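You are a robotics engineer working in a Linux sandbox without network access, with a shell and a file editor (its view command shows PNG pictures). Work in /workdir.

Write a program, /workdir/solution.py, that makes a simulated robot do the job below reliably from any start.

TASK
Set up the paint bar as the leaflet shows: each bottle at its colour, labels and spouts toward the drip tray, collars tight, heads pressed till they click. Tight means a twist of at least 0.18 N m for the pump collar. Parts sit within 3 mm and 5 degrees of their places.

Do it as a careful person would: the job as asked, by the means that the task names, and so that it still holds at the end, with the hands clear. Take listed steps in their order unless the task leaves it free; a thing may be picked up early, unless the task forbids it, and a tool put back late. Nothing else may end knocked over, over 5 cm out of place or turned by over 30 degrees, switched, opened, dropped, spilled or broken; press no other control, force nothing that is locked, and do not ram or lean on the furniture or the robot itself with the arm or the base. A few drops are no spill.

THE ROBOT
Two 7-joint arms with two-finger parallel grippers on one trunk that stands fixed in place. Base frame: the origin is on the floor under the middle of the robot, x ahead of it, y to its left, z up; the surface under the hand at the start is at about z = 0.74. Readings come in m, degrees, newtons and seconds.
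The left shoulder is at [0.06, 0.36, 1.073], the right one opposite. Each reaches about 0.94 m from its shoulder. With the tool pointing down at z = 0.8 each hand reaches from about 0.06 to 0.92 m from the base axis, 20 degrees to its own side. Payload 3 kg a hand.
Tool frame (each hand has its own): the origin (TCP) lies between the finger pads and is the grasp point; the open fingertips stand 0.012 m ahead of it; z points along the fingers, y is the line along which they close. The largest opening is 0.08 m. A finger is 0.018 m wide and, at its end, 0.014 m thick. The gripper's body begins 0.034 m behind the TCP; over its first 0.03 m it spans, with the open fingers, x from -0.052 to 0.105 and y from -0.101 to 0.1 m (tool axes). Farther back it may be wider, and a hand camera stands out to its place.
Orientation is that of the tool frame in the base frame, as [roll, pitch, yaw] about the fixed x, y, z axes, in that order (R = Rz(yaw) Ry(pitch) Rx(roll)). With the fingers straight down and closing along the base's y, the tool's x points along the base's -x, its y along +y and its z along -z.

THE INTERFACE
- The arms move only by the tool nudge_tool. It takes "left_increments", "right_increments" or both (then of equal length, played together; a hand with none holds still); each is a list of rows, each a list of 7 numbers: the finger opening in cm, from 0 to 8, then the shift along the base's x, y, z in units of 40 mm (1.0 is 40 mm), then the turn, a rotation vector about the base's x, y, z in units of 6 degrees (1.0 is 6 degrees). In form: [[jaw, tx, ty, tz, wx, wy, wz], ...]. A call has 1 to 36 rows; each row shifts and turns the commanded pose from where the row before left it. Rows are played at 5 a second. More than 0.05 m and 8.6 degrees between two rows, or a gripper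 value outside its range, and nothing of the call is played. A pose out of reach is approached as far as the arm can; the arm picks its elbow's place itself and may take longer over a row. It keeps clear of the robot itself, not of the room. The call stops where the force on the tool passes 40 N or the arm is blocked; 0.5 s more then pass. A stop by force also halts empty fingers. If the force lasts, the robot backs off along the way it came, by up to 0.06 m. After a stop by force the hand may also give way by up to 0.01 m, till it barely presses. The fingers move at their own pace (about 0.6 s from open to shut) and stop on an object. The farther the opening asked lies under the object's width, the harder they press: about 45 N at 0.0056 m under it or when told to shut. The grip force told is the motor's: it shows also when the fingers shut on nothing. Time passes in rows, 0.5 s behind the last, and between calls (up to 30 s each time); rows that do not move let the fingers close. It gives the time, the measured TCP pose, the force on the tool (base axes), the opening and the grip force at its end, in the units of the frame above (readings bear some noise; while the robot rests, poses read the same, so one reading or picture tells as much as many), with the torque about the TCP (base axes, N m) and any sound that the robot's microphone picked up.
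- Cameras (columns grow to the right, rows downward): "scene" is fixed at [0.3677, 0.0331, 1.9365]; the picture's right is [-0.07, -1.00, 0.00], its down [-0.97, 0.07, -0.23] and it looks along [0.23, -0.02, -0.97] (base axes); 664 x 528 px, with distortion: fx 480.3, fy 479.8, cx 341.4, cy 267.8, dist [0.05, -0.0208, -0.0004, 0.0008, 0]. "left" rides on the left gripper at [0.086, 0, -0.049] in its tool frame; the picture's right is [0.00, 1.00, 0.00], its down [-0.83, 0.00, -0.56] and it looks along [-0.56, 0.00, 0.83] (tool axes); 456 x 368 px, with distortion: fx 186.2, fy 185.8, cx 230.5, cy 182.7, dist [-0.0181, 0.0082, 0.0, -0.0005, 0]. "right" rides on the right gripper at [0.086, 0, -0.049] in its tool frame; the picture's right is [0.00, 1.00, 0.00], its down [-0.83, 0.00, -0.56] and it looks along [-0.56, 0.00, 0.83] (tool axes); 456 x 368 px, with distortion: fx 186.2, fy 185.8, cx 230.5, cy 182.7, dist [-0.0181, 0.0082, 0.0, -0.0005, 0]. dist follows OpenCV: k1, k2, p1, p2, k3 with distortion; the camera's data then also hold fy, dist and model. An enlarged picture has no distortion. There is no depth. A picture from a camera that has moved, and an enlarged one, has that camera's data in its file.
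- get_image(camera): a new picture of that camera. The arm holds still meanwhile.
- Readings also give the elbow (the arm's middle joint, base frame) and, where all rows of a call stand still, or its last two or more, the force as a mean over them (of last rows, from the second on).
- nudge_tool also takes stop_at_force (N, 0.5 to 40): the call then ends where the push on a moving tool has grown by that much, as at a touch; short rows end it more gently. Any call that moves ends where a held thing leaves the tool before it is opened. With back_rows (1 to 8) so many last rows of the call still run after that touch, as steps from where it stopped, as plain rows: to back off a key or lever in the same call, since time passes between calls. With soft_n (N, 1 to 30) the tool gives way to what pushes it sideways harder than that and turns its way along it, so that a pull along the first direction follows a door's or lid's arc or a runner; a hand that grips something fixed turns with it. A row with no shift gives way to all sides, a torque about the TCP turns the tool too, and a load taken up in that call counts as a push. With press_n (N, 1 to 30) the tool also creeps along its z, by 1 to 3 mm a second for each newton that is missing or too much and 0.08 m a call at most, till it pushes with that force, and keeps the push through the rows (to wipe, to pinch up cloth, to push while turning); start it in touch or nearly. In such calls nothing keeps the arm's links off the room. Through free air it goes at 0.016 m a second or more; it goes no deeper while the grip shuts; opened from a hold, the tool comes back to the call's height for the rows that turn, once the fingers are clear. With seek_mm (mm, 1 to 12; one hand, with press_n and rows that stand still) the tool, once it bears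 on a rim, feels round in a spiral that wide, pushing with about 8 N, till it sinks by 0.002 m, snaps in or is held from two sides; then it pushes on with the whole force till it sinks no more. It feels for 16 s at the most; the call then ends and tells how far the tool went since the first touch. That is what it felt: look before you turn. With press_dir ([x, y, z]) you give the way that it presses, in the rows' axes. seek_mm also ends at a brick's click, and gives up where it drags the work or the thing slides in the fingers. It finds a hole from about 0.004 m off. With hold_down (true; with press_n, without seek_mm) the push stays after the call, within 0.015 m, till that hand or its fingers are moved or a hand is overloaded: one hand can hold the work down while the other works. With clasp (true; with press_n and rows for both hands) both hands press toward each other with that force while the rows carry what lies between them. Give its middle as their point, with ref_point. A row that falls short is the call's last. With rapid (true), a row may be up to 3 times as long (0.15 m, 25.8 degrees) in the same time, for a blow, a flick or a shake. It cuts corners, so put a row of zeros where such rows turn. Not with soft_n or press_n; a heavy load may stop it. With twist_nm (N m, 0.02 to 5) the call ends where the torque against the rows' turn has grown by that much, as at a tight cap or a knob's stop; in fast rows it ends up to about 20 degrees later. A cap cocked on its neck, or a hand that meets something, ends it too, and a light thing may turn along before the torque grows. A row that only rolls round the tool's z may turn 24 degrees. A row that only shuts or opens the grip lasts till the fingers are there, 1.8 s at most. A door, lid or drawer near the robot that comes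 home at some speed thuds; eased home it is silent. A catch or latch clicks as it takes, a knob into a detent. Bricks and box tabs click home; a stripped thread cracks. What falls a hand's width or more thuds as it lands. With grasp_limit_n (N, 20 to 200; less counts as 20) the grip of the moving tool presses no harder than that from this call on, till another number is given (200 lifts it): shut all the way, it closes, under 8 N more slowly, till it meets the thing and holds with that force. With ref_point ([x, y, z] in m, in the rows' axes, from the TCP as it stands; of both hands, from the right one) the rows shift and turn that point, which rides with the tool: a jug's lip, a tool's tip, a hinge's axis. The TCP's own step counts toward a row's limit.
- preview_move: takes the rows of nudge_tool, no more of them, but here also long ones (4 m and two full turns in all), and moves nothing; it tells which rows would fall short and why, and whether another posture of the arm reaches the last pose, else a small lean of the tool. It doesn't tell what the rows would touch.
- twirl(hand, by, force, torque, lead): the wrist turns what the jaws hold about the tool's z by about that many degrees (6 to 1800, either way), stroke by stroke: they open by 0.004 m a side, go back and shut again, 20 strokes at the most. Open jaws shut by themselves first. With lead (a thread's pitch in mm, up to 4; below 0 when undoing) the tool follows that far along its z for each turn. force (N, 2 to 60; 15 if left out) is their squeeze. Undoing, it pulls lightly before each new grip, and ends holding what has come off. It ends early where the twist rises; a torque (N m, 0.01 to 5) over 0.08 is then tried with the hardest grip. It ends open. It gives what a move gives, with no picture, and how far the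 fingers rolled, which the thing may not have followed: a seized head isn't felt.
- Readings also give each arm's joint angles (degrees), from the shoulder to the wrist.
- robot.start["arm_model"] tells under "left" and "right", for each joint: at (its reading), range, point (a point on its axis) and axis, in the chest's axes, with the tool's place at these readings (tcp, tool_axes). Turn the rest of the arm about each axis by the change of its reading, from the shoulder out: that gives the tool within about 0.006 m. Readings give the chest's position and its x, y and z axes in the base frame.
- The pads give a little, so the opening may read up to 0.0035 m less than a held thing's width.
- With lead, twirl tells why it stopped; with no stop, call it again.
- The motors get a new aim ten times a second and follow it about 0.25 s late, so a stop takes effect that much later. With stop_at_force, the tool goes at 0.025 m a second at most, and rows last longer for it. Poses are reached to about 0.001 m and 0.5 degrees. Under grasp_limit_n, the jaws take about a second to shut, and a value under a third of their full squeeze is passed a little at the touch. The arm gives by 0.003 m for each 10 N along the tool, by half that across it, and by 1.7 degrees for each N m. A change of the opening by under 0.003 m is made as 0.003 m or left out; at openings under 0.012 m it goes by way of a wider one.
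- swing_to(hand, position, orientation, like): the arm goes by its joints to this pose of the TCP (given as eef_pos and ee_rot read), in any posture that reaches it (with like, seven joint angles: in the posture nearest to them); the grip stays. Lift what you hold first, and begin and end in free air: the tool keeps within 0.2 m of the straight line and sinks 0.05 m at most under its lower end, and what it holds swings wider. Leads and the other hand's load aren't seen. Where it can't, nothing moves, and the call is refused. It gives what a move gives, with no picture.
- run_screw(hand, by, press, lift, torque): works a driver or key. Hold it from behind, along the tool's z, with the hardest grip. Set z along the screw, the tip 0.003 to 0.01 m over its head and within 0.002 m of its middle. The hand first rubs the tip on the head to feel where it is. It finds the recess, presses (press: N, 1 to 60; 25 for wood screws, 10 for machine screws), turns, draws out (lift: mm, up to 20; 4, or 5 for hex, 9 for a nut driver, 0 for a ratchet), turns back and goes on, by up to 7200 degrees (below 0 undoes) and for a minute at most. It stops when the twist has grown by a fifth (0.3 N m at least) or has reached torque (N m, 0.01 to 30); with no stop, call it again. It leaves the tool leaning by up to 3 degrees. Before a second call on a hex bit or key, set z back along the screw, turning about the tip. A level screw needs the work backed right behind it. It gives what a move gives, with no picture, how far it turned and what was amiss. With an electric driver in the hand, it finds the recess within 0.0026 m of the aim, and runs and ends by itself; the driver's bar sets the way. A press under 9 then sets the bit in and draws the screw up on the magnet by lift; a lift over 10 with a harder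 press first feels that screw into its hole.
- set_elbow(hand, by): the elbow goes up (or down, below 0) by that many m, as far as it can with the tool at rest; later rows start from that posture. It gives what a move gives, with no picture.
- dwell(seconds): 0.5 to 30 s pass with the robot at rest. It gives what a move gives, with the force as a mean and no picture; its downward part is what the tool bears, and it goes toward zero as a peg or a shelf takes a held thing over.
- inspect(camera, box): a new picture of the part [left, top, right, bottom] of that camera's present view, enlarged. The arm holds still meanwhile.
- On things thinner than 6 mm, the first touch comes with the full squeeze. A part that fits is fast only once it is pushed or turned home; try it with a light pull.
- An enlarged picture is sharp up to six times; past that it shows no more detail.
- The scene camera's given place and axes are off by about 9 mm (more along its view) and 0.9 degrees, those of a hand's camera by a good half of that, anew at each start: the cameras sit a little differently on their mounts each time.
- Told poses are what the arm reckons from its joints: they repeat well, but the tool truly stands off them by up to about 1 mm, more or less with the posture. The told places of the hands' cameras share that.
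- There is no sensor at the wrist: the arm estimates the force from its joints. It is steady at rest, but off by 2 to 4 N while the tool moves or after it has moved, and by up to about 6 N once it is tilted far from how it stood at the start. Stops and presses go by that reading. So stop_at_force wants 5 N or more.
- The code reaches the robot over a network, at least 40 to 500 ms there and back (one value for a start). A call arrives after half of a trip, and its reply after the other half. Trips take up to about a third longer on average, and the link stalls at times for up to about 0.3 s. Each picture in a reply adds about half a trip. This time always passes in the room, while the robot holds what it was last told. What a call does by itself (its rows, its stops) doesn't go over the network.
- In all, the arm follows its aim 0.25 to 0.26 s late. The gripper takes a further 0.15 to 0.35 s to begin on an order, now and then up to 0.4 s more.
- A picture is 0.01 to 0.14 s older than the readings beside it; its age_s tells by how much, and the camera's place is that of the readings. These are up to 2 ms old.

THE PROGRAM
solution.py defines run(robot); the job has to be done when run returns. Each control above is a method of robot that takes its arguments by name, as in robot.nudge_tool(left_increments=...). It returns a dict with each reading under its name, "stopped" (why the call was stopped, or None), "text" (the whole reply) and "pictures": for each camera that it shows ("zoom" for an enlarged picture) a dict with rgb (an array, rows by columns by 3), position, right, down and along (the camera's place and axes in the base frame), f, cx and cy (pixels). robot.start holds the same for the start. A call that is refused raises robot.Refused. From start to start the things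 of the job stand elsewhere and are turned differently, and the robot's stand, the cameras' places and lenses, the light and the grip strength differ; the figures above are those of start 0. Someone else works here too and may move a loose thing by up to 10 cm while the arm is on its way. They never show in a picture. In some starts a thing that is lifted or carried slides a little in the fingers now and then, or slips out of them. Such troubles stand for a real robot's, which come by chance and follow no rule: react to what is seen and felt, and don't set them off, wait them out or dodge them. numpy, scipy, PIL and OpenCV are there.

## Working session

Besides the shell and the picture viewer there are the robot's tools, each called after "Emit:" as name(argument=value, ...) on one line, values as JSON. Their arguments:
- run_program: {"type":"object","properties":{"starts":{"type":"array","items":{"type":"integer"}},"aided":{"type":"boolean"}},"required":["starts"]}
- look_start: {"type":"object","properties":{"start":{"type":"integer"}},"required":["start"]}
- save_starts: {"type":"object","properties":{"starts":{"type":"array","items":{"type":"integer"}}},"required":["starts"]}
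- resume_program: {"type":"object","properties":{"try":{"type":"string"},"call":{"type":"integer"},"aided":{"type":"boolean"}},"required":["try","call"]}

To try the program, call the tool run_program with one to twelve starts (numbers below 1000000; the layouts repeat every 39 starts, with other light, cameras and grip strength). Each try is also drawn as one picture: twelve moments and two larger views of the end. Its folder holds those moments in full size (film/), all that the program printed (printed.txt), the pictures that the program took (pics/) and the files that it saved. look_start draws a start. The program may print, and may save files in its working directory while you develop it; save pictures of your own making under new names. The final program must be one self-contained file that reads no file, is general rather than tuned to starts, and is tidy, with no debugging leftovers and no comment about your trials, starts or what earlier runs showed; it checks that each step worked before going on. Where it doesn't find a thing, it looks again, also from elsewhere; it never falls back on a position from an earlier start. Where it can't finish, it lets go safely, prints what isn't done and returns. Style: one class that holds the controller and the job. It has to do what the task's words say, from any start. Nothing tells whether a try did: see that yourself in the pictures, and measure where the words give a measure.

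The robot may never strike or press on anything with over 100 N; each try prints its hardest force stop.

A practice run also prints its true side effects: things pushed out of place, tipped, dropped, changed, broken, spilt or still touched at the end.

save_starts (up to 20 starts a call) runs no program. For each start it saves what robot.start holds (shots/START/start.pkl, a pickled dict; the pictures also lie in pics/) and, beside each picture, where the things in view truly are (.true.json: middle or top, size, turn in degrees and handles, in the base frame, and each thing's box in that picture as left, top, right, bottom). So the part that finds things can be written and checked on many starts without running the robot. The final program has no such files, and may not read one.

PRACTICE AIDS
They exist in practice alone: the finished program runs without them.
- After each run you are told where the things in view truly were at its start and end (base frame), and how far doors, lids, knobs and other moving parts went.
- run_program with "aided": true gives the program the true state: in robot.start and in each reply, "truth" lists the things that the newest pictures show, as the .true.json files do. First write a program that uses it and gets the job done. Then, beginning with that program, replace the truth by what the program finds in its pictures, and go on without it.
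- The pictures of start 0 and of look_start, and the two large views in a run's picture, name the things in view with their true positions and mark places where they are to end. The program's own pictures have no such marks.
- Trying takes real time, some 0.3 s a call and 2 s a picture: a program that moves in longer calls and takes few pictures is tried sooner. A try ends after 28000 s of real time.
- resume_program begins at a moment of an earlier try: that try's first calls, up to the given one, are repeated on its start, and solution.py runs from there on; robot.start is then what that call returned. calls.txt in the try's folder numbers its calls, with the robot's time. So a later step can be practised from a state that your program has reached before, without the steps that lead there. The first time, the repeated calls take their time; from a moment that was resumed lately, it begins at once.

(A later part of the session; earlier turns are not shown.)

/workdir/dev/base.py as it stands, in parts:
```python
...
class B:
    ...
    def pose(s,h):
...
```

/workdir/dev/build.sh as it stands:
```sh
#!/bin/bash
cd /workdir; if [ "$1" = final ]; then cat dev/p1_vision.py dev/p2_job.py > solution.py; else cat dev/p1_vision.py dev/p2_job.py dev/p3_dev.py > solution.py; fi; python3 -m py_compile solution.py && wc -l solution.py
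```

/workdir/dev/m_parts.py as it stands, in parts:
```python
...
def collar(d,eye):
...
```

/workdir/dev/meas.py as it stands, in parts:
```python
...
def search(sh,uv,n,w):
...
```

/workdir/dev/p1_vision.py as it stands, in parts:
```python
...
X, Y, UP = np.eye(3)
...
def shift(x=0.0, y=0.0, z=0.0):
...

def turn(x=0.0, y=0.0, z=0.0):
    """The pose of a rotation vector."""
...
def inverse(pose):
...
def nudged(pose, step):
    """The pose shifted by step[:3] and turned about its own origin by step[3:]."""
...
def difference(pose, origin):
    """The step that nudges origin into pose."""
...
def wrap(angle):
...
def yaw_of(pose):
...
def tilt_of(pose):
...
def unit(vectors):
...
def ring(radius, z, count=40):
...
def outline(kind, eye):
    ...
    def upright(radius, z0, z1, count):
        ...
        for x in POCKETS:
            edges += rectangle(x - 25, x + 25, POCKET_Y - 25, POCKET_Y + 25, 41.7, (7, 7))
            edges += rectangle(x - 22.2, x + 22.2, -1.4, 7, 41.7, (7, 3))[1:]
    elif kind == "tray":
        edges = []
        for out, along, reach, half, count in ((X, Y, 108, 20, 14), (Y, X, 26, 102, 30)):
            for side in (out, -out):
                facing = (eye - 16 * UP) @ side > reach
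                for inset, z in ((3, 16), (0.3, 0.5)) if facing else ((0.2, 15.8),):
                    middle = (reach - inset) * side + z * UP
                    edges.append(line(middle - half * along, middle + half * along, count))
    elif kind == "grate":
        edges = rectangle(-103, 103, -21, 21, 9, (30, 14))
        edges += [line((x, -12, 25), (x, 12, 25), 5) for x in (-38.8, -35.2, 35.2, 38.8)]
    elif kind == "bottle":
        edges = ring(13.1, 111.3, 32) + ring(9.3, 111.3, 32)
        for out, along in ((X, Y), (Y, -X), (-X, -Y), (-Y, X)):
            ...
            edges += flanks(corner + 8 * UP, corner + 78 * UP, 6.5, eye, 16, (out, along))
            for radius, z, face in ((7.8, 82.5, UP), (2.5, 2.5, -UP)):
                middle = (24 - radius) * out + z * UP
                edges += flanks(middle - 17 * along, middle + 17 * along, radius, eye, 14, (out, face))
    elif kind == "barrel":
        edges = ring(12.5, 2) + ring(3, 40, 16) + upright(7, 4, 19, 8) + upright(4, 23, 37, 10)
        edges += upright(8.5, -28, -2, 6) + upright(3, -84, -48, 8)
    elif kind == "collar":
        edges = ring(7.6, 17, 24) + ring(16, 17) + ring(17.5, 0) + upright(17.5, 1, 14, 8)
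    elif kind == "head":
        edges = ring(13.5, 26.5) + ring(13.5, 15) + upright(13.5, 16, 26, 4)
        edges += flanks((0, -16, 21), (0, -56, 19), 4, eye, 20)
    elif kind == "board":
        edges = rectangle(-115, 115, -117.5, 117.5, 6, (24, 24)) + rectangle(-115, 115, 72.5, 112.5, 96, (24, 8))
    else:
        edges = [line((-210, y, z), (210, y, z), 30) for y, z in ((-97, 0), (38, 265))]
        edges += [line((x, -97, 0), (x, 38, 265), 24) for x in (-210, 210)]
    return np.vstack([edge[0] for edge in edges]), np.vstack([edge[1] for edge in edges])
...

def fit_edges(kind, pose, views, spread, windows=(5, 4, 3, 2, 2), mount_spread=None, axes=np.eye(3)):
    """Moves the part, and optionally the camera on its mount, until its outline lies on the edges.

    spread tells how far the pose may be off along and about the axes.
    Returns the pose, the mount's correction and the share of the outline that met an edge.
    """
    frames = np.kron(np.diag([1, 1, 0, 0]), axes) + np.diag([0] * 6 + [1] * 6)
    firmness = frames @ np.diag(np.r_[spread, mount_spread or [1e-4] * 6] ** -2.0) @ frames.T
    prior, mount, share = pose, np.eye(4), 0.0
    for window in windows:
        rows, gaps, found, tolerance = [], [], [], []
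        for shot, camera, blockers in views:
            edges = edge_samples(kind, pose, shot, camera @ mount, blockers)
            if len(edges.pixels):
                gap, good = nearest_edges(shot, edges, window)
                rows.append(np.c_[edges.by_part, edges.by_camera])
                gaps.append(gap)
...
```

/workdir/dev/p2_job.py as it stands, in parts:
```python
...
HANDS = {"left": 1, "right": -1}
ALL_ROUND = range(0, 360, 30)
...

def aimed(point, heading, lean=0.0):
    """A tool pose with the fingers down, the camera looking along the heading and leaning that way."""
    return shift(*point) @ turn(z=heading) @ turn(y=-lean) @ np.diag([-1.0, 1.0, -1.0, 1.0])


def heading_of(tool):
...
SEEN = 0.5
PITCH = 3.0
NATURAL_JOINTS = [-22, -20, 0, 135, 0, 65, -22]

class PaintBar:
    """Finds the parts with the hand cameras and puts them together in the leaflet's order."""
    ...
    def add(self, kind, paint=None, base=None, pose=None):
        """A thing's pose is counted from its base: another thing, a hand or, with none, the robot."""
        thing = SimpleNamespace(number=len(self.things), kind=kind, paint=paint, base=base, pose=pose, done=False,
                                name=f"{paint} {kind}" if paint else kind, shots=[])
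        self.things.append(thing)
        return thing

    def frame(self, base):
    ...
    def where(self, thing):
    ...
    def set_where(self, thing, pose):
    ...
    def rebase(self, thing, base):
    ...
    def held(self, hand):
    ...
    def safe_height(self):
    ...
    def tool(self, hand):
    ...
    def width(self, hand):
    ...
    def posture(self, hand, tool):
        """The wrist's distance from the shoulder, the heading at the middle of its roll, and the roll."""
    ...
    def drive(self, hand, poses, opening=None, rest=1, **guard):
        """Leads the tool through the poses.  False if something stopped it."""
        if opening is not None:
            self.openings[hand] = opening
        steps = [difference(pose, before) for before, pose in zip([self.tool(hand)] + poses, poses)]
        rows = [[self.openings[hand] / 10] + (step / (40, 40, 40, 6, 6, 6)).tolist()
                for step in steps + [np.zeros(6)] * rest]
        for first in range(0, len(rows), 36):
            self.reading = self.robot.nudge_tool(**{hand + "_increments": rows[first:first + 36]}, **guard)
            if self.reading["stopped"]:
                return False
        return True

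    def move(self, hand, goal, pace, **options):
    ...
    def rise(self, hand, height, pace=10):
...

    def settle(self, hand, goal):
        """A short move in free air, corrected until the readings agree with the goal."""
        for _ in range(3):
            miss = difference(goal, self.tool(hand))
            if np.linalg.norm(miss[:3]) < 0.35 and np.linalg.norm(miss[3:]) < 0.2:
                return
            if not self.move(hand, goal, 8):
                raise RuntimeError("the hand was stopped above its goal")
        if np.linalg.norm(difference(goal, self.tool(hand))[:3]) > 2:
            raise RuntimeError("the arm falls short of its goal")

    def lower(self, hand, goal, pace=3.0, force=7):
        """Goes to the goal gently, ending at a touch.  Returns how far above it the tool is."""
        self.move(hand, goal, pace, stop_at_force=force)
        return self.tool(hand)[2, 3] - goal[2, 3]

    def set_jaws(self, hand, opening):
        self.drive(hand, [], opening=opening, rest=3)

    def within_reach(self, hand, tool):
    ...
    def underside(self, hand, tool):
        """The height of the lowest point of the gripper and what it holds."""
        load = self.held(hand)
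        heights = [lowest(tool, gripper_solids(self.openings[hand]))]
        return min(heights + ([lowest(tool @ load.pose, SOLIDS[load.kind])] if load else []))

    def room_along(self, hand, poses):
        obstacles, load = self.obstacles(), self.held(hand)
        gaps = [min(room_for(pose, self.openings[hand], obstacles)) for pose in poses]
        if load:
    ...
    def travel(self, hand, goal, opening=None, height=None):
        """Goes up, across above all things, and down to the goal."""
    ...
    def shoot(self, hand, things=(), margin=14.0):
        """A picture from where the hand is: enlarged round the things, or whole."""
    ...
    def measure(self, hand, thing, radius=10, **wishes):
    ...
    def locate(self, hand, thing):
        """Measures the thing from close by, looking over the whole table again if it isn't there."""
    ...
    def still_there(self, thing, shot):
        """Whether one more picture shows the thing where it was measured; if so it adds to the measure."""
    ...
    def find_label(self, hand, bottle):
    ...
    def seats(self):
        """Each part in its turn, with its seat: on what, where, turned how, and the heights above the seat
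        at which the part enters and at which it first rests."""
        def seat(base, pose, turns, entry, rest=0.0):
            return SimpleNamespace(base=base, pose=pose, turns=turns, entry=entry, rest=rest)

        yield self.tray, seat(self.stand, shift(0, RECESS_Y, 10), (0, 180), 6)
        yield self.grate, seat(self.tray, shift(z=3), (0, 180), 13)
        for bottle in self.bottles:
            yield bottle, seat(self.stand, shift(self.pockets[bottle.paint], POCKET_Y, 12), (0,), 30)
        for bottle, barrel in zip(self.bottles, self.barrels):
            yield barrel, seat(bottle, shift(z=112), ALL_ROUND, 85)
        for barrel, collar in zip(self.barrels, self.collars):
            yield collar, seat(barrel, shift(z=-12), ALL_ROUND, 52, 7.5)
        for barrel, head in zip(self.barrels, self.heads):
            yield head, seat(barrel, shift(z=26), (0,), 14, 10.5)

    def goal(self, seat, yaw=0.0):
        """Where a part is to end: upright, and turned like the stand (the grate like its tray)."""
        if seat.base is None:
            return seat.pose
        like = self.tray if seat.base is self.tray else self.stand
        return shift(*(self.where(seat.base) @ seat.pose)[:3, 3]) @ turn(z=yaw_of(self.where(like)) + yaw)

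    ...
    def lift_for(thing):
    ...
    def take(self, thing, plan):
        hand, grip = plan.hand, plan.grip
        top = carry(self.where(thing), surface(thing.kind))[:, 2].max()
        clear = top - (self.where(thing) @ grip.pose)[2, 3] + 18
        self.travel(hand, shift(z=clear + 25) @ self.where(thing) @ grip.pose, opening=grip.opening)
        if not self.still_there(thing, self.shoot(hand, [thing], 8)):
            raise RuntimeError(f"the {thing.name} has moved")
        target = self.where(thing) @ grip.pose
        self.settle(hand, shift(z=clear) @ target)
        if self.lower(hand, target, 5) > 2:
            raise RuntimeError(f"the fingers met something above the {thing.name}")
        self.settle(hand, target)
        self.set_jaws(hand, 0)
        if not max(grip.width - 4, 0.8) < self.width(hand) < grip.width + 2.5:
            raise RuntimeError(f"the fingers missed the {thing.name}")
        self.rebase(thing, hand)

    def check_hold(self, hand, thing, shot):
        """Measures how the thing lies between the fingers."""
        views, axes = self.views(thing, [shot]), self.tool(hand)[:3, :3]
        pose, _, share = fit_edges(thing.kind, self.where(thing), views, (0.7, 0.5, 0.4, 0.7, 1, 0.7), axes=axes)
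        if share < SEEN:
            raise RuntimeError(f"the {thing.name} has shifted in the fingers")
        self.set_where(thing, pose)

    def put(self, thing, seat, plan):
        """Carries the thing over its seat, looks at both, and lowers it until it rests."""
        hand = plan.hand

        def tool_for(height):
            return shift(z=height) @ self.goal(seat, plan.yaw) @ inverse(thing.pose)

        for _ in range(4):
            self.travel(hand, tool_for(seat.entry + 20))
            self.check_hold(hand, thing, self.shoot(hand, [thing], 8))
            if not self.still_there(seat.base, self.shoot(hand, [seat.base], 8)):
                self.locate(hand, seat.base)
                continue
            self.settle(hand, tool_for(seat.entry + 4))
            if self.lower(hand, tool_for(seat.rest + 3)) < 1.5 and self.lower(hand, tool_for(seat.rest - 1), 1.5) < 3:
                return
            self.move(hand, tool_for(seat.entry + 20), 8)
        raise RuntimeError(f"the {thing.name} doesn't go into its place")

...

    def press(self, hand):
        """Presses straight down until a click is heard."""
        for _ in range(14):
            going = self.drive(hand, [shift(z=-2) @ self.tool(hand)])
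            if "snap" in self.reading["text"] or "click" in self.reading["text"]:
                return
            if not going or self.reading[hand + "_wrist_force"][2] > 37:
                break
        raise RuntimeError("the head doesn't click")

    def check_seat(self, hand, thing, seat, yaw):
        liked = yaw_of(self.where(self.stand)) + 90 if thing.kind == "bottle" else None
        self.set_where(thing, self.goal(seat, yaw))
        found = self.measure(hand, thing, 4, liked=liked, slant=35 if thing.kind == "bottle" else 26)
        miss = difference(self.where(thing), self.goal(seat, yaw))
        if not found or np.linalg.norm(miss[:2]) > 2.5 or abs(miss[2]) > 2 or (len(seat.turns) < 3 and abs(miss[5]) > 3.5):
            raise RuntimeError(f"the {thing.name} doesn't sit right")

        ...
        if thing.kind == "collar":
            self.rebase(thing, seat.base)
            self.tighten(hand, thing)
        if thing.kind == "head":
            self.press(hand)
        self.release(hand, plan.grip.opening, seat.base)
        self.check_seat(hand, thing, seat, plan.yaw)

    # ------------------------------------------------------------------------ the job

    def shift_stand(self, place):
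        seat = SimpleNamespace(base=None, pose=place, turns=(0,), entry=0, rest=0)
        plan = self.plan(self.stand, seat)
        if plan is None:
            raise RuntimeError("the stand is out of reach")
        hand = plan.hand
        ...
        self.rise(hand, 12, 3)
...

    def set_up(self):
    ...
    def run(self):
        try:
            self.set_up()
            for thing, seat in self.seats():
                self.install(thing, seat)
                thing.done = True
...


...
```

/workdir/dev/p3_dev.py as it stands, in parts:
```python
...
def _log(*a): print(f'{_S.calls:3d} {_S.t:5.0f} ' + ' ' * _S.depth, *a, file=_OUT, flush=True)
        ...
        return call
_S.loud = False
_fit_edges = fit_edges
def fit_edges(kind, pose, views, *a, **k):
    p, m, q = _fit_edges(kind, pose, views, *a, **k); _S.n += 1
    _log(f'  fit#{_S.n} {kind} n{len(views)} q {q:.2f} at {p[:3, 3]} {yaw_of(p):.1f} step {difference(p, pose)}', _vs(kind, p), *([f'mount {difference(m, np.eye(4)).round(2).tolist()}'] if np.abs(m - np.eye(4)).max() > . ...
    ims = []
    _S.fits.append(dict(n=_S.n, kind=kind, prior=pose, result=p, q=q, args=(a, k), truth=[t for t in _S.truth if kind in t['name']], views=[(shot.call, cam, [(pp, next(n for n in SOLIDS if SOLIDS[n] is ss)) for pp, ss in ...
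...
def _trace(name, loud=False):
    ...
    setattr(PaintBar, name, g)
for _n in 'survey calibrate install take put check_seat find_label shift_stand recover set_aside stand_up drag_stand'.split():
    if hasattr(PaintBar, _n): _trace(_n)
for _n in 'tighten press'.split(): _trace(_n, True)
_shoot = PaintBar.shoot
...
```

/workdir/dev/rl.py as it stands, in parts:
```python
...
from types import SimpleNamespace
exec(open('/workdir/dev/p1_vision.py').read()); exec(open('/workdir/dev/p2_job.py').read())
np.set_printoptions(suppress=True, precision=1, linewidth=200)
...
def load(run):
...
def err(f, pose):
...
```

View /tmp/m.png

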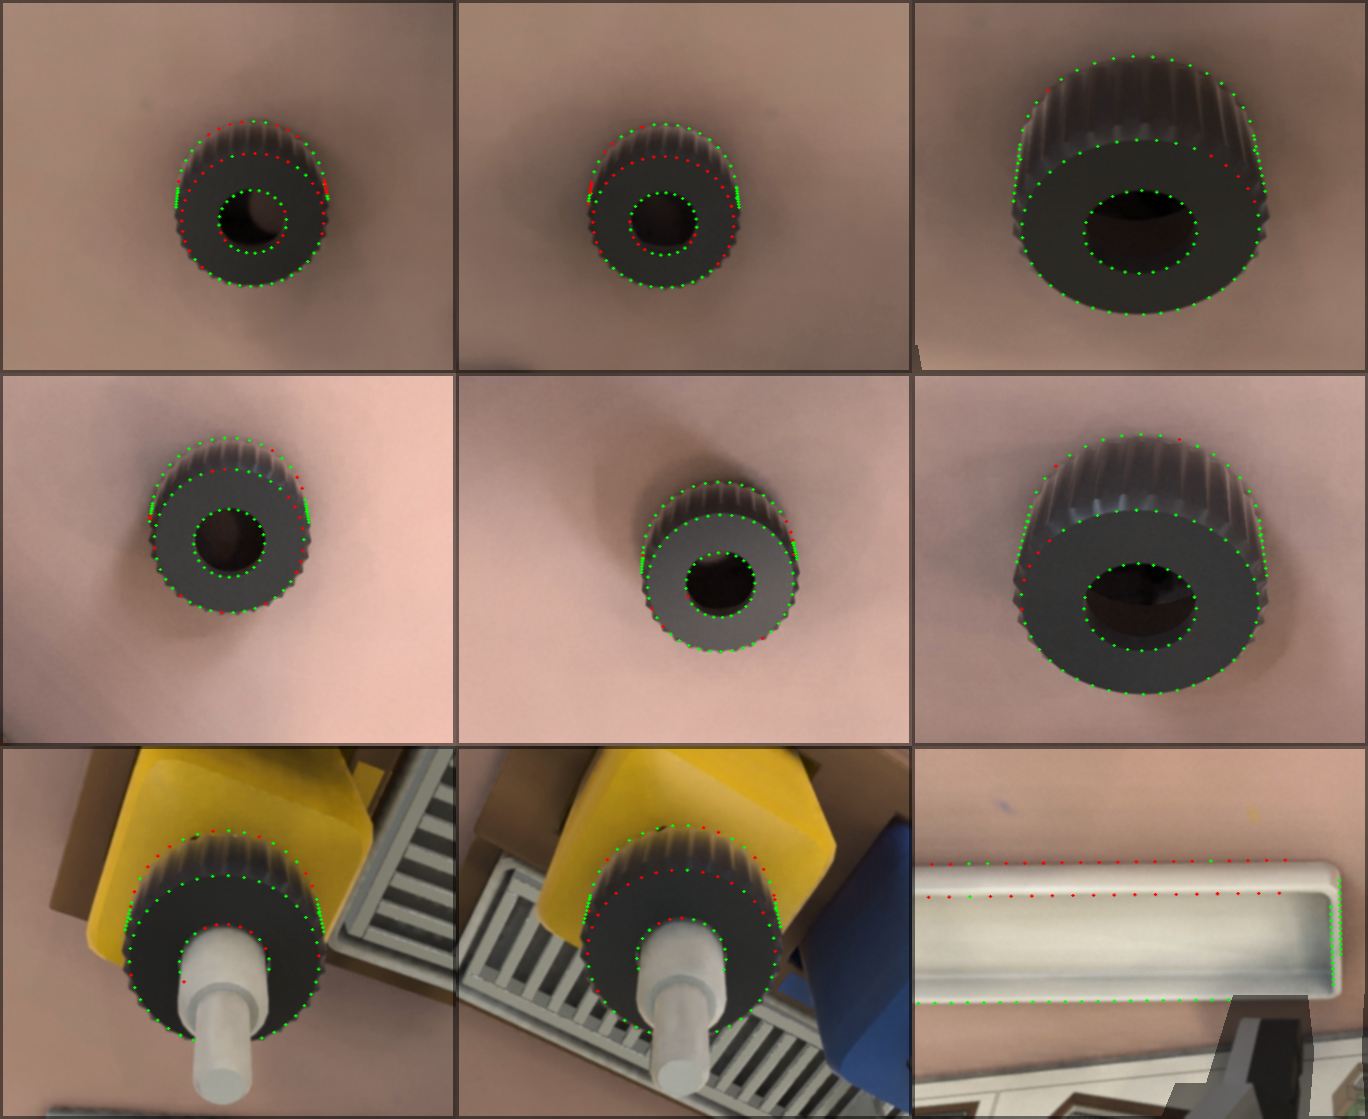

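```bash
cd /workdir; python3 - <<'E'
p='dev/p1_vision.py'; s=open(p).read()
s=s.replace("((3, 16), (0.3, 0.5))","((3, 16), (0.5, 0.9))")
s=s.replace("""        edges = ring(7.6, 17, 24) + ring(16, 17) + ring(17.5, 0) + upright(17.5, 1, 14, 8)
""","""        points, directions = ring(16.1, 17)[0]
        far = points[:, :2] @ unit(eye[:2]) < -6
        edges = [(points[far], directions[far])] + ring(7.6, 17, 24) + ring(17.1, 0.3) + upright(17.3, 1, 14, 8)
""")
s=s.replace('''def fit_edges(kind, pose, views, spread, windows=(5, 4, 3, 2, 2), mount_spread=None, axes=np.eye(3)):''','''def fit_edges(kind, pose, views, spread, windows=(5, 4, 3, 2, 2), mount_spread=None, frame=None):''')
s=s.replace('''    spread tells how far the pose may be off along and about the axes.
''','''    spread tells how far the pose may be off along and about the frame's axes.
''')
s=s.replace('''    frames = np.kron(np.diag([1, 1, 0, 0]), axes) + np.diag([0] * 6 + [1] * 6)
    firmness = frames @ np.diag(np.r_[spread, mount_spread or [1e-4] * 6] ** -2.0) @ frames.T
''','''    change = np.eye(12)
    if frame is not None:
        change[:3, :3] = change[3:6, 3:6] = frame[:3, :3].T
        change[:3, 3:6] = frame[:3, :3].T @ np.radians(np.cross(np.eye(3), frame[:3, 3] - pose[:3, 3]).T)
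    firmness = change.T @ np.diag(np.r_[spread, mount_spread or [1e-4] * 6] ** -2.0) @ change
''')
open(p,'w').write(s)
E
cat > /tmp/a.py <<'E'
exec(open('/workdir/dev/rl.py').read())
def hold(kind, pose, views, tool):
    windows=(8,6,4,3,2,2)
    firm = fit_edges(kind, pose, views, (0.7, 0.5, 0.5, 1, 1, 0.7), windows, frame=tool)
    fits=[]
    for drop in (0,3,6,9):
        level = shift(*tool[:3,3]) @ turn(z=heading_of(tool))
        fits.append(fit_edges(kind, shift(z=-drop)@pose, views, (0.7, 0.5, 3, 1, 3, 0.7), windows, frame=level))
    return firm, fits
for run in ('016_start14','016_start0','016_start1','016_start2'):
    F,_,_=load(run)
    for f in F.values():
        if 'axes' in f['args'][1]:
            V=f['V'](); firm,fits=hold(f['kind'],f['prior'],V,V[0][0].tool)
            print(run[4:],f['n'],f['kind'],f"old {f['q']:.2f} firm {firm[2]:.2f}",err(f,firm[0]),*[f"| {q:.2f} {err(f,p)} {tilt_of(p):.1f}" for p,_,q in fits[:3]])
E
python3 /tmp/a.py
```

```text
start14 15 tray old 0.43 firm 0.72 [-0.4 -0.1  0.7] | 0.75 [-0.1  0.   0.5] 1.0 | 0.66 [ 0.4  0.2 -0. ] 1.4 | 0.43 [-0.5 -0.3 -1.5] 0.6
start0 20 tray old 0.36 firm 0.62 [0.9 0.1 0.6] | 0.73 [ 1.6 -0.1 -0.1] 0.8 | 0.65 [ 1.7 -0.2 -0. ] 0.2 | 0.67 [ 0.8 -0.1 -3.9] 0.1
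start1 20 tray old 0.55 firm 0.75 [ 0.6  1.  -0.1] | 0.83 [ 1.1  0.3 -0.6] 0.8 | 0.53 [ 0.6  1.  -1. ] 1.5 | 0.26 [ 0.5  1.  -4.7] 0.3
start1 28 grate old 0.92 firm 0.92 [-0.5  0.6  0.4] | 0.92 [-0.5  0.5  0.4] 0.6 | 0.73 [-1.   1.3 -0.3] 4.1 | 0.59 [-0.5  1.  -6.3] 1.6
start1 36 bottle old 0.90 firm 0.91 [-0.5  0.2 -0.3] | 0.91 [-0.5  0.3 -0.3] 0.2 | 0.70 [ 0.1 -0.2 -3.7] 0.4 | 0.77 [ 0.6 -0.5 -6.6] 1.0
start1 44 bottle old 0.88 firm 0.90 [-0.6 -0.4 -0.4] | 0.90 [-0.6 -0.4 -0.3] 0.6 | 0.63 [-0.9 -0.6 -3.2] 1.0 | 0.70 [-1.4 -1.4 -6.3] 1.6
start1 52 bottle old 0.93 firm 0.95 [ 0.1 -0.  -0.4] | 0.95 [ 0.1  0.  -0.3] 0.6 | 0.60 [-0.4 -0.2 -3.4] 1.3 | 0.57 [-1.2 -0.4 -6.4] 1.9
start1 60 barrel old 0.84 firm 0.83 [ 1.6  0.3 -0.3] | 0.83 [ 1.8  0.3 -0.2] 0.4 | 0.74 [ 1.1  0.2 -2.4] 0.6 | 0.46 [ 1.1  0.1 -6.6] 0.6
start1 68 barrel old 0.62 firm 0.74 [0.3 0.6 0.5] | 0.80 [0.6 0.7 0.3] 0.5 | 0.66 [ 2.1  0.8 -1.4] 1.8 | 0.69 [ 0.9  0.7 -1.7] 0.2
start1 71 barrel old 0.70 firm 0.81 [0.2 0.3 0.3] | 0.87 [0.4 0.2 0.1] 0.8 | 0.66 [ 1.4  0.4 -1.8] 0.7 | 0.69 [ 0.4  0.3 -2. ] 0.9
start1 74 barrel old 0.71 firm 0.73 [1.2 0.7 0.7] | 0.83 [1.4 0.6 0.4] 1.0 | 0.71 [ 3.   0.8 -1.4] 1.4 | 0.72 [ 2.3  0.7 -1.5] 0.4
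start1 77 barrel old 0.53 firm 0.54 [1.  0.4 4.2] | 0.53 [1.3 0.5 2.2] 0.7 | 0.89 [ 0.9  0.3 -0.3] 0.6 | 0.76 [ 1.4  0.4 -2.2] 0.8
start2 20 tray old 1.00 firm 1.00 [-0.   0.2  0. ] | 1.00 [-0.   0.2  0.1] 0.4 | 1.00 [ 0.   0.4 -2.4] 0.3 | 0.79 [ 0.   0.3 -3. ] 0.5
start2 28 grate old 0.93 firm 0.95 [-0.4  0.3 -0.6] | 0.96 [-0.3  0.3 -0.6] 0.3 | 0.68 [-0.5  0.2 -2.3] 2.3 | 0.59 [ 1.   0.4 -6.7] 0.8
start2 36 bottle old 0.87 firm 0.85 [ 0.1  0.3 -0.9] | 0.88 [ 0.   0.3 -0.5] 0.3 | 0.71 [ 0.2 -0.1 -3.3] 0.8 | 0.63 [ 0.6 -0.8 -6.6] 1.3
start2 44 bottle old 0.86 firm 0.87 [ 0.4  0.  -1.3] | 0.85 [ 0.5  0.1 -1. ] 0.3 | 0.67 [ 1.1 -0.  -4. ] 0.7 | 0.82 [ 1.8 -0.  -7.2] 1.3
start2 52 bottle old 0.82 firm 0.86 [ 0.1  0.3 -0.5] | 0.86 [ 0.1  0.3 -0.3] 0.1 | 0.76 [ 1.   0.3 -3.7] 0.6 | 0.83 [ 1.5  0.3 -6.4] 1.3
start2 60 barrel old 0.93 firm 0.95 [ 0.9 -0.4  0.3] | 0.91 [ 1.6 -0.3  0.4] 1.0 | 0.82 [ 1.1 -0.3 -2. ] 0.3 | 0.61 [ 1.6 -0.4 -4.6] 0.8
start2 68 barrel old 0.91 firm 0.94 [0.5 0.5 0.5] | 0.91 [0.2 0.6 0.4] 0.6 | 0.66 [ 0.7  0.4 -1.4] 0.3 | 0.45 [ 0.6  0.5 -4.8] 0.2
start2 76 barrel old 0.93 firm 0.91 [0.3 0.2 0.4] | 0.93 [-0.1  0.4  0.3] 0.9 | 0.69 [ 0.5  0.2 -1.6] 0.4 | 0.63 [ 1.3 -0.2 -2.5] 1.4
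start2 84 collar old 0.76 firm 0.98 [ 1.   0.3 -0.2] | 0.98 [ 1.   0.4 -0.1] 0.5 | 0.14 [ 0.4  0.5 -2.8] 0.2 | 0.15 [ 0.5  0.1 -6.2] 1.5
start2 92 collar old 0.83 firm 1.00 [ 0.1 -0.1 -0.3] | 1.00 [ 0.1 -0.1 -0.3] 0.6 | 0.26 [-0.3  0.2 -3.1] 0.9 | 0.28 [ 0.8  0.3 -6.6] 4.0
```

```bash
cd /workdir; python3 - <<'E'
p='dev/p2_job.py'; s=open(p).read()
def between(a,b,new):
    global s
    i=s.index(a); j=s.index(b,i); s=s[:i]+new+s[j:]
def rep(a,b):
    global s
    assert s.count(a)==1,(a,s.count(a)); s=s.replace(a,b)
rep('''name=f"{paint} {kind}" if paint else kind, shots=[])''','''name=f"{paint} {kind}" if paint else kind, shots=[], twists=[], fast=False)''')
between('    def settle(self','    def lower(self','''    def settle(self, hand, goal):
        """A short move in free air, corrected until the readings agree with the goal."""
        for gain in (1.0, 0.6, 0.6):
            miss = difference(goal, self.tool(hand))
            if np.linalg.norm(miss[:3]) < 0.5 and np.linalg.norm(miss[3:]) < 0.25:
                return
            if not self.move(hand, nudged(self.tool(hand), gain * miss), 8):
                raise RuntimeError("the hand was stopped above its goal")
        if np.linalg.norm(difference(goal, self.tool(hand))[:3]) > 2:
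            raise RuntimeError("the arm falls short of its goal")

''')
rep('''    def set_jaws(self, hand, opening):
        self.drive(hand, [], opening=opening, rest=3)
''','''    def set_jaws(self, hand, opening, squeeze=200):
        self.drive(hand, [], opening=opening, rest=3, grasp_limit_n=squeeze)
''')
rep('''            if self.reading["stopped"]:
                return False
''','''            load = self.held(hand)
            if load and self.width(hand) < load.width / 2:
                self.rebase(load, None)
                raise RuntimeError(f"the {load.name} has slipped out of the fingers")
            if self.reading["stopped"]:
                return False
''')
rep('''        self.rebase(thing, hand)

''','''        thing.width, thing.origin = self.width(hand), make_seat(thing.base, thing.pose, (0,), self.lift_for(thing) - 20)
        self.rebase(thing, hand)

''')
between('    def check_hold(self','    def put(self','''    def check_hold(self, hand, thing, shot):
        """Measures how the thing lies between the fingers, in which it may have slid down or turned."""
        views, pose, tool = self.views(thing, [shot]), self.where(thing), self.tool(hand)
        level, windows = shift(*tool[:3, 3]) @ turn(z=heading_of(tool)), (8, 6, 4, 3, 2, 2)
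        best, _, merit = fit_edges(thing.kind, pose, views, (0.7, 0.5, 0.5, 1, 1, 0.7), windows, frame=tool)
        for drop, pitch in itertools.product(range(0, 13, 3), (0, -6, 6) if merit < 0.6 else (0,)):
            guess = shift(z=-drop) @ level @ turn(y=pitch) @ inverse(level) @ pose
            guess, _, share = fit_edges(thing.kind, guess, views, (0.7, 0.5, 3, 1, 3, 0.7), windows, frame=level)
            if share - 0.04 - (drop + abs(pitch)) / 100 > merit:
                best, merit = guess, share - 0.04 - (drop + abs(pitch)) / 100
        if merit < 0.4:
            raise RuntimeError(f"the {thing.name} has shifted in the fingers")
        self.set_where(thing, best)

''')
between('    def put(self','    def press(self','''    def put(self, thing, seat, hand, yaw=0.0):
        """Carries the thing over its seat, looks at both, and lowers it until it rests."""
        def tool_for(height):
            return shift(z=height) @ self.goal(seat, yaw) @ inverse(thing.pose)

        leeway = min(5.0, (seat.entry - seat.rest) / 2 + 0.5)
        for _ in range(4):
            self.travel(hand, tool_for(seat.entry + 20))
            self.check_hold(hand, thing, self.shoot(hand, [thing], 12))
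            if seat.base and not self.still_there(seat.base, self.shoot(hand, [seat.base], 8)):
                self.locate(hand, seat.base)
                continue
            self.settle(hand, tool_for(seat.entry + 4))
            if self.lower(hand, tool_for(seat.rest + 3)) < 1.5:
                self.lower(hand, tool_for(seat.rest - 1.5), 1.5)
            if self.tool(hand)[2, 3] - tool_for(seat.rest)[2, 3] < leeway:
                return
            self.move(hand, tool_for(seat.entry + 20), 8)
        raise RuntimeError(f"the {thing.name} doesn't go into its place")

    def release(self, hand, opening, base=None):
        thing = self.held(hand)
        if thing:
            self.rebase(thing, base)
        self.set_jaws(hand, opening)
        self.rise(hand, 50)

    def tighten(self, hand, collar):
        """Screws the collar down stroke by stroke, until the twist has risen and stays up.

        The squeeze is limited, so that the fingers slip on a tight collar and spare its thread.
        """
        centre = self.where(collar.base)[:3, 3] + 11 * UP
        middle, twists = self.posture(hand, aimed(centre, 0))[1], collar.twists
        for _ in range(6):
            self.set_jaws(hand, 44)
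            start = aimed(centre + (0 if twists else 2.5) * UP, middle + 144)
            self.move(hand, start, 5)
            self.settle(hand, start)
            self.set_jaws(hand, 0, squeeze=35)
            if abs(self.width(hand) - 34) > 3:
                raise RuntimeError("the collar isn't between the fingers")
            for angle in range(24, 289, 24):
                if not self.move(hand, shift(z=-PITCH * angle / 360) @ start @ turn(z=angle), 5):
                    raise RuntimeError("the hand was stopped while turning the collar")
                twists.append(self.reading[hand + "_ft_torque"][2])
                if 24 * len(twists) > THREAD + 60 and np.mean(twists[-4:]) - np.median(twists[:30]) > TIGHT:
                    self.drive(hand, [self.tool(hand) @ turn(z=-3)])
                    return
        raise RuntimeError("the collar doesn't get tight")

''')
between('    def check_seat(self','    # ------------------------------------------------------------------------ the job','''    def sits(self, thing, seat):
        """Whether the thing was last seen where it is to end."""
        pose = self.where(thing)
        miss = difference(pose, self.goal(seat))
        turned = min(abs(wrap(yaw_of(pose) - yaw_of(self.goal(seat, yaw)))) for yaw in seat.turns)
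        return (np.linalg.norm(miss[:2]) < 2.5 and abs(miss[2]) < 2 and tilt_of(pose) < 3
                and (turned < 4 or seat.turns == ALL_ROUND))

    def check_seat(self, hand, thing, seat, yaw):
        liked = yaw_of(self.where(self.stand)) + 90 if thing.kind == "bottle" else None
        self.set_where(thing, self.goal(seat, yaw))
        if not (self.measure(hand, thing, 4, liked=liked, slant=35 if thing.kind == "bottle" else 26) and self.sits(thing, seat)):
            raise RuntimeError(f"the {thing.name} doesn't sit right")

    def install(self, thing, seat):
        plan = self.plan(thing, seat)
        hand = plan.hand if plan else min(HANDS, key=lambda hand: np.linalg.norm(self.where(thing)[:3, 3] - self.shoulders[hand]))
        self.locate(hand, seat.base)
        self.locate(hand, thing)
        if thing.kind == "bottle":
            self.find_label(hand, thing)
        if self.sits(thing, seat) and (thing.fast or thing.kind not in ("collar", "head")):
            return
        plan = self.plan(thing, seat, [hand])
        if plan is None:
            raise RuntimeError(f"there is no way to take the {thing.name} to its place")
        self.take(thing, plan)
        if not (thing.twists or thing.fast):
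            self.rise(hand, self.lift_for(thing), 6)
            self.put(thing, seat, hand, plan.yaw)
        self.rebase(thing, seat.base)
        if thing.kind == "collar":
            self.tighten(hand, thing)
        if thing.kind == "head":
            self.press(hand)
        thing.fast = thing.kind in ("collar", "head")
        self.release(hand, plan.grip.opening)
        self.check_seat(hand, thing, seat, plan.yaw)

    def let_go(self):
        """Leaves both hands empty and clear; what is still held goes back to where it came from."""
        for hand in HANDS:
            thing = self.held(hand)
            if thing:
                self.put(thing, thing.origin, hand)
            if thing or self.underside(hand, self.tool(hand)) < self.safe_height() - 10:
                self.release(hand, min(80, max(self.openings[hand], self.width(hand) + 14)), thing and thing.origin.base)

    def persist(self, step, *arguments):
        """Does a step; after a mishap it lets go, and begins the step again."""
        for tries_left in range(4, -1, -1):
            try:
                self.let_go()
                return step(*arguments)
            except (RuntimeError, self.robot.Refused) as trouble:
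                print(trouble)
                if not tries_left:
                    raise

''')
rep('''        def seat(base, pose, turns, entry, rest=0.0):
            return SimpleNamespace(base=base, pose=pose, turns=turns, entry=entry, rest=rest)

''','')
rep('''        """Each part in its turn, with its seat: on what, where, turned how, and the heights above the seat
        at which the part enters and at which it first rests."""
''','''        """Each part in its turn, with its seat."""
''')
s=s.replace(', seat(self.',', make_seat(self.').replace(', seat(b',', make_seat(b')
rep('''def aimed(point''','''def make_seat(base, pose, turns=(0,), entry=0.0, rest=0.0):
    """On what and where a part sits, how it may be turned, and how far above that it enters and first rests."""
    return SimpleNamespace(base=base, pose=pose, turns=turns, entry=entry, rest=rest)


def aimed(point''')
rep('''        seat = SimpleNamespace(base=None, pose=place, turns=(0,), entry=0, rest=0)
        plan = self.plan(self.stand, seat)''','''        plan = self.plan(self.stand, make_seat(None, place))''')
rep('''        if seat.base is None:
            return seat.pose
''','''        if seat.base in (None, self.board):
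            return self.frame(seat.base) @ seat.pose
''')
rep("PITCH = 3.0\n","PITCH, THREAD, TIGHT = 3.0, 900.0, 0.2\n")
rep('''            self.set_up()
            for thing, seat in self.seats():
                self.install(thing, seat)''','''            self.persist(self.set_up)
            for thing, seat in self.seats():
                self.persist(self.install, thing, seat)''')
rep("thing = SimpleNamespace(number=len(self.things), kind=kind","thing = SimpleNamespace(number=len(self.things), kind=kind")
open(p,'w').write(s)
p='dev/p3_dev.py'; s=open(p).read()
rep("for _n in 'tighten press'.split(): _trace(_n, True)","""_trace('press', True); _trace('tighten')
_tight = PaintBar.tighten
def _tight2(self, hand, c):
    try: _tight(self, hand, c)
    finally: _log('  twists', ' '.join(f'{100 * t:.0f}' for t in c.twists))
PaintBar.tighten = _tight2
_hold = PaintBar.check_hold
def _hold2(self, hand, thing, shot):
    before = self.where(thing); _S.quiet = 1
    try: _hold(self, hand, thing, shot)
    finally: _S.quiet = 0; fit_edges(thing.kind, self.where(thing), self.views(thing, [shot]), [.01] * 6, (2,)); _log('  hold moved', difference(self.where(thing), before))
PaintBar.check_hold = _hold2""")
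rep("p, m, q = _fit_edges(kind, pose, views, *a, **k); _S.n += 1","p, m, q = _fit_edges(kind, pose, views, *a, **k)\n    if _S.quiet: return p, m, q\n    _S.n += 1")
rep("_S.loud = False\n","_S.loud = _S.quiet = False\n")
rep("'survey calibrate install take","'survey calibrate install let_goX take")
open(p,'w').write(s)
E
grep -n "seat.base in" dev/p2_job.py; dev/build.sh
cat > dev/sum.py <<'E'
import sys,re,glob
for d in sorted(glob.glob(f'/workdir/runs/{sys.argv[1]}_start*'), key=lambda d:int(d.split('start')[1])):
    L=open(d+'/out.txt').read().split('\n'); print('==',d.split('/')[-1], L[-2].strip()); cur=''
    for l in L:
        if re.search(r'install |shift_stand',l): cur=' '.join(l.split()[2:5])
        m=re.search(r'hold moved \[(.*)\]',l)
        big=m and max(abs(float(v)) for v in m.group(1).split())>1.5
        if '!!' in l or 'SHORT' in l or 'joints' in l or 'Traceback' in l or big or ('heard' in l and 'snap' not in l) or ('survey' in l and not l.startswith('  0')): print(f'  [{cur}]',' '.join(l.split())[:150])
E
```

```text
520:        if seat.base in (None, self.board):
1343 solution.py
```

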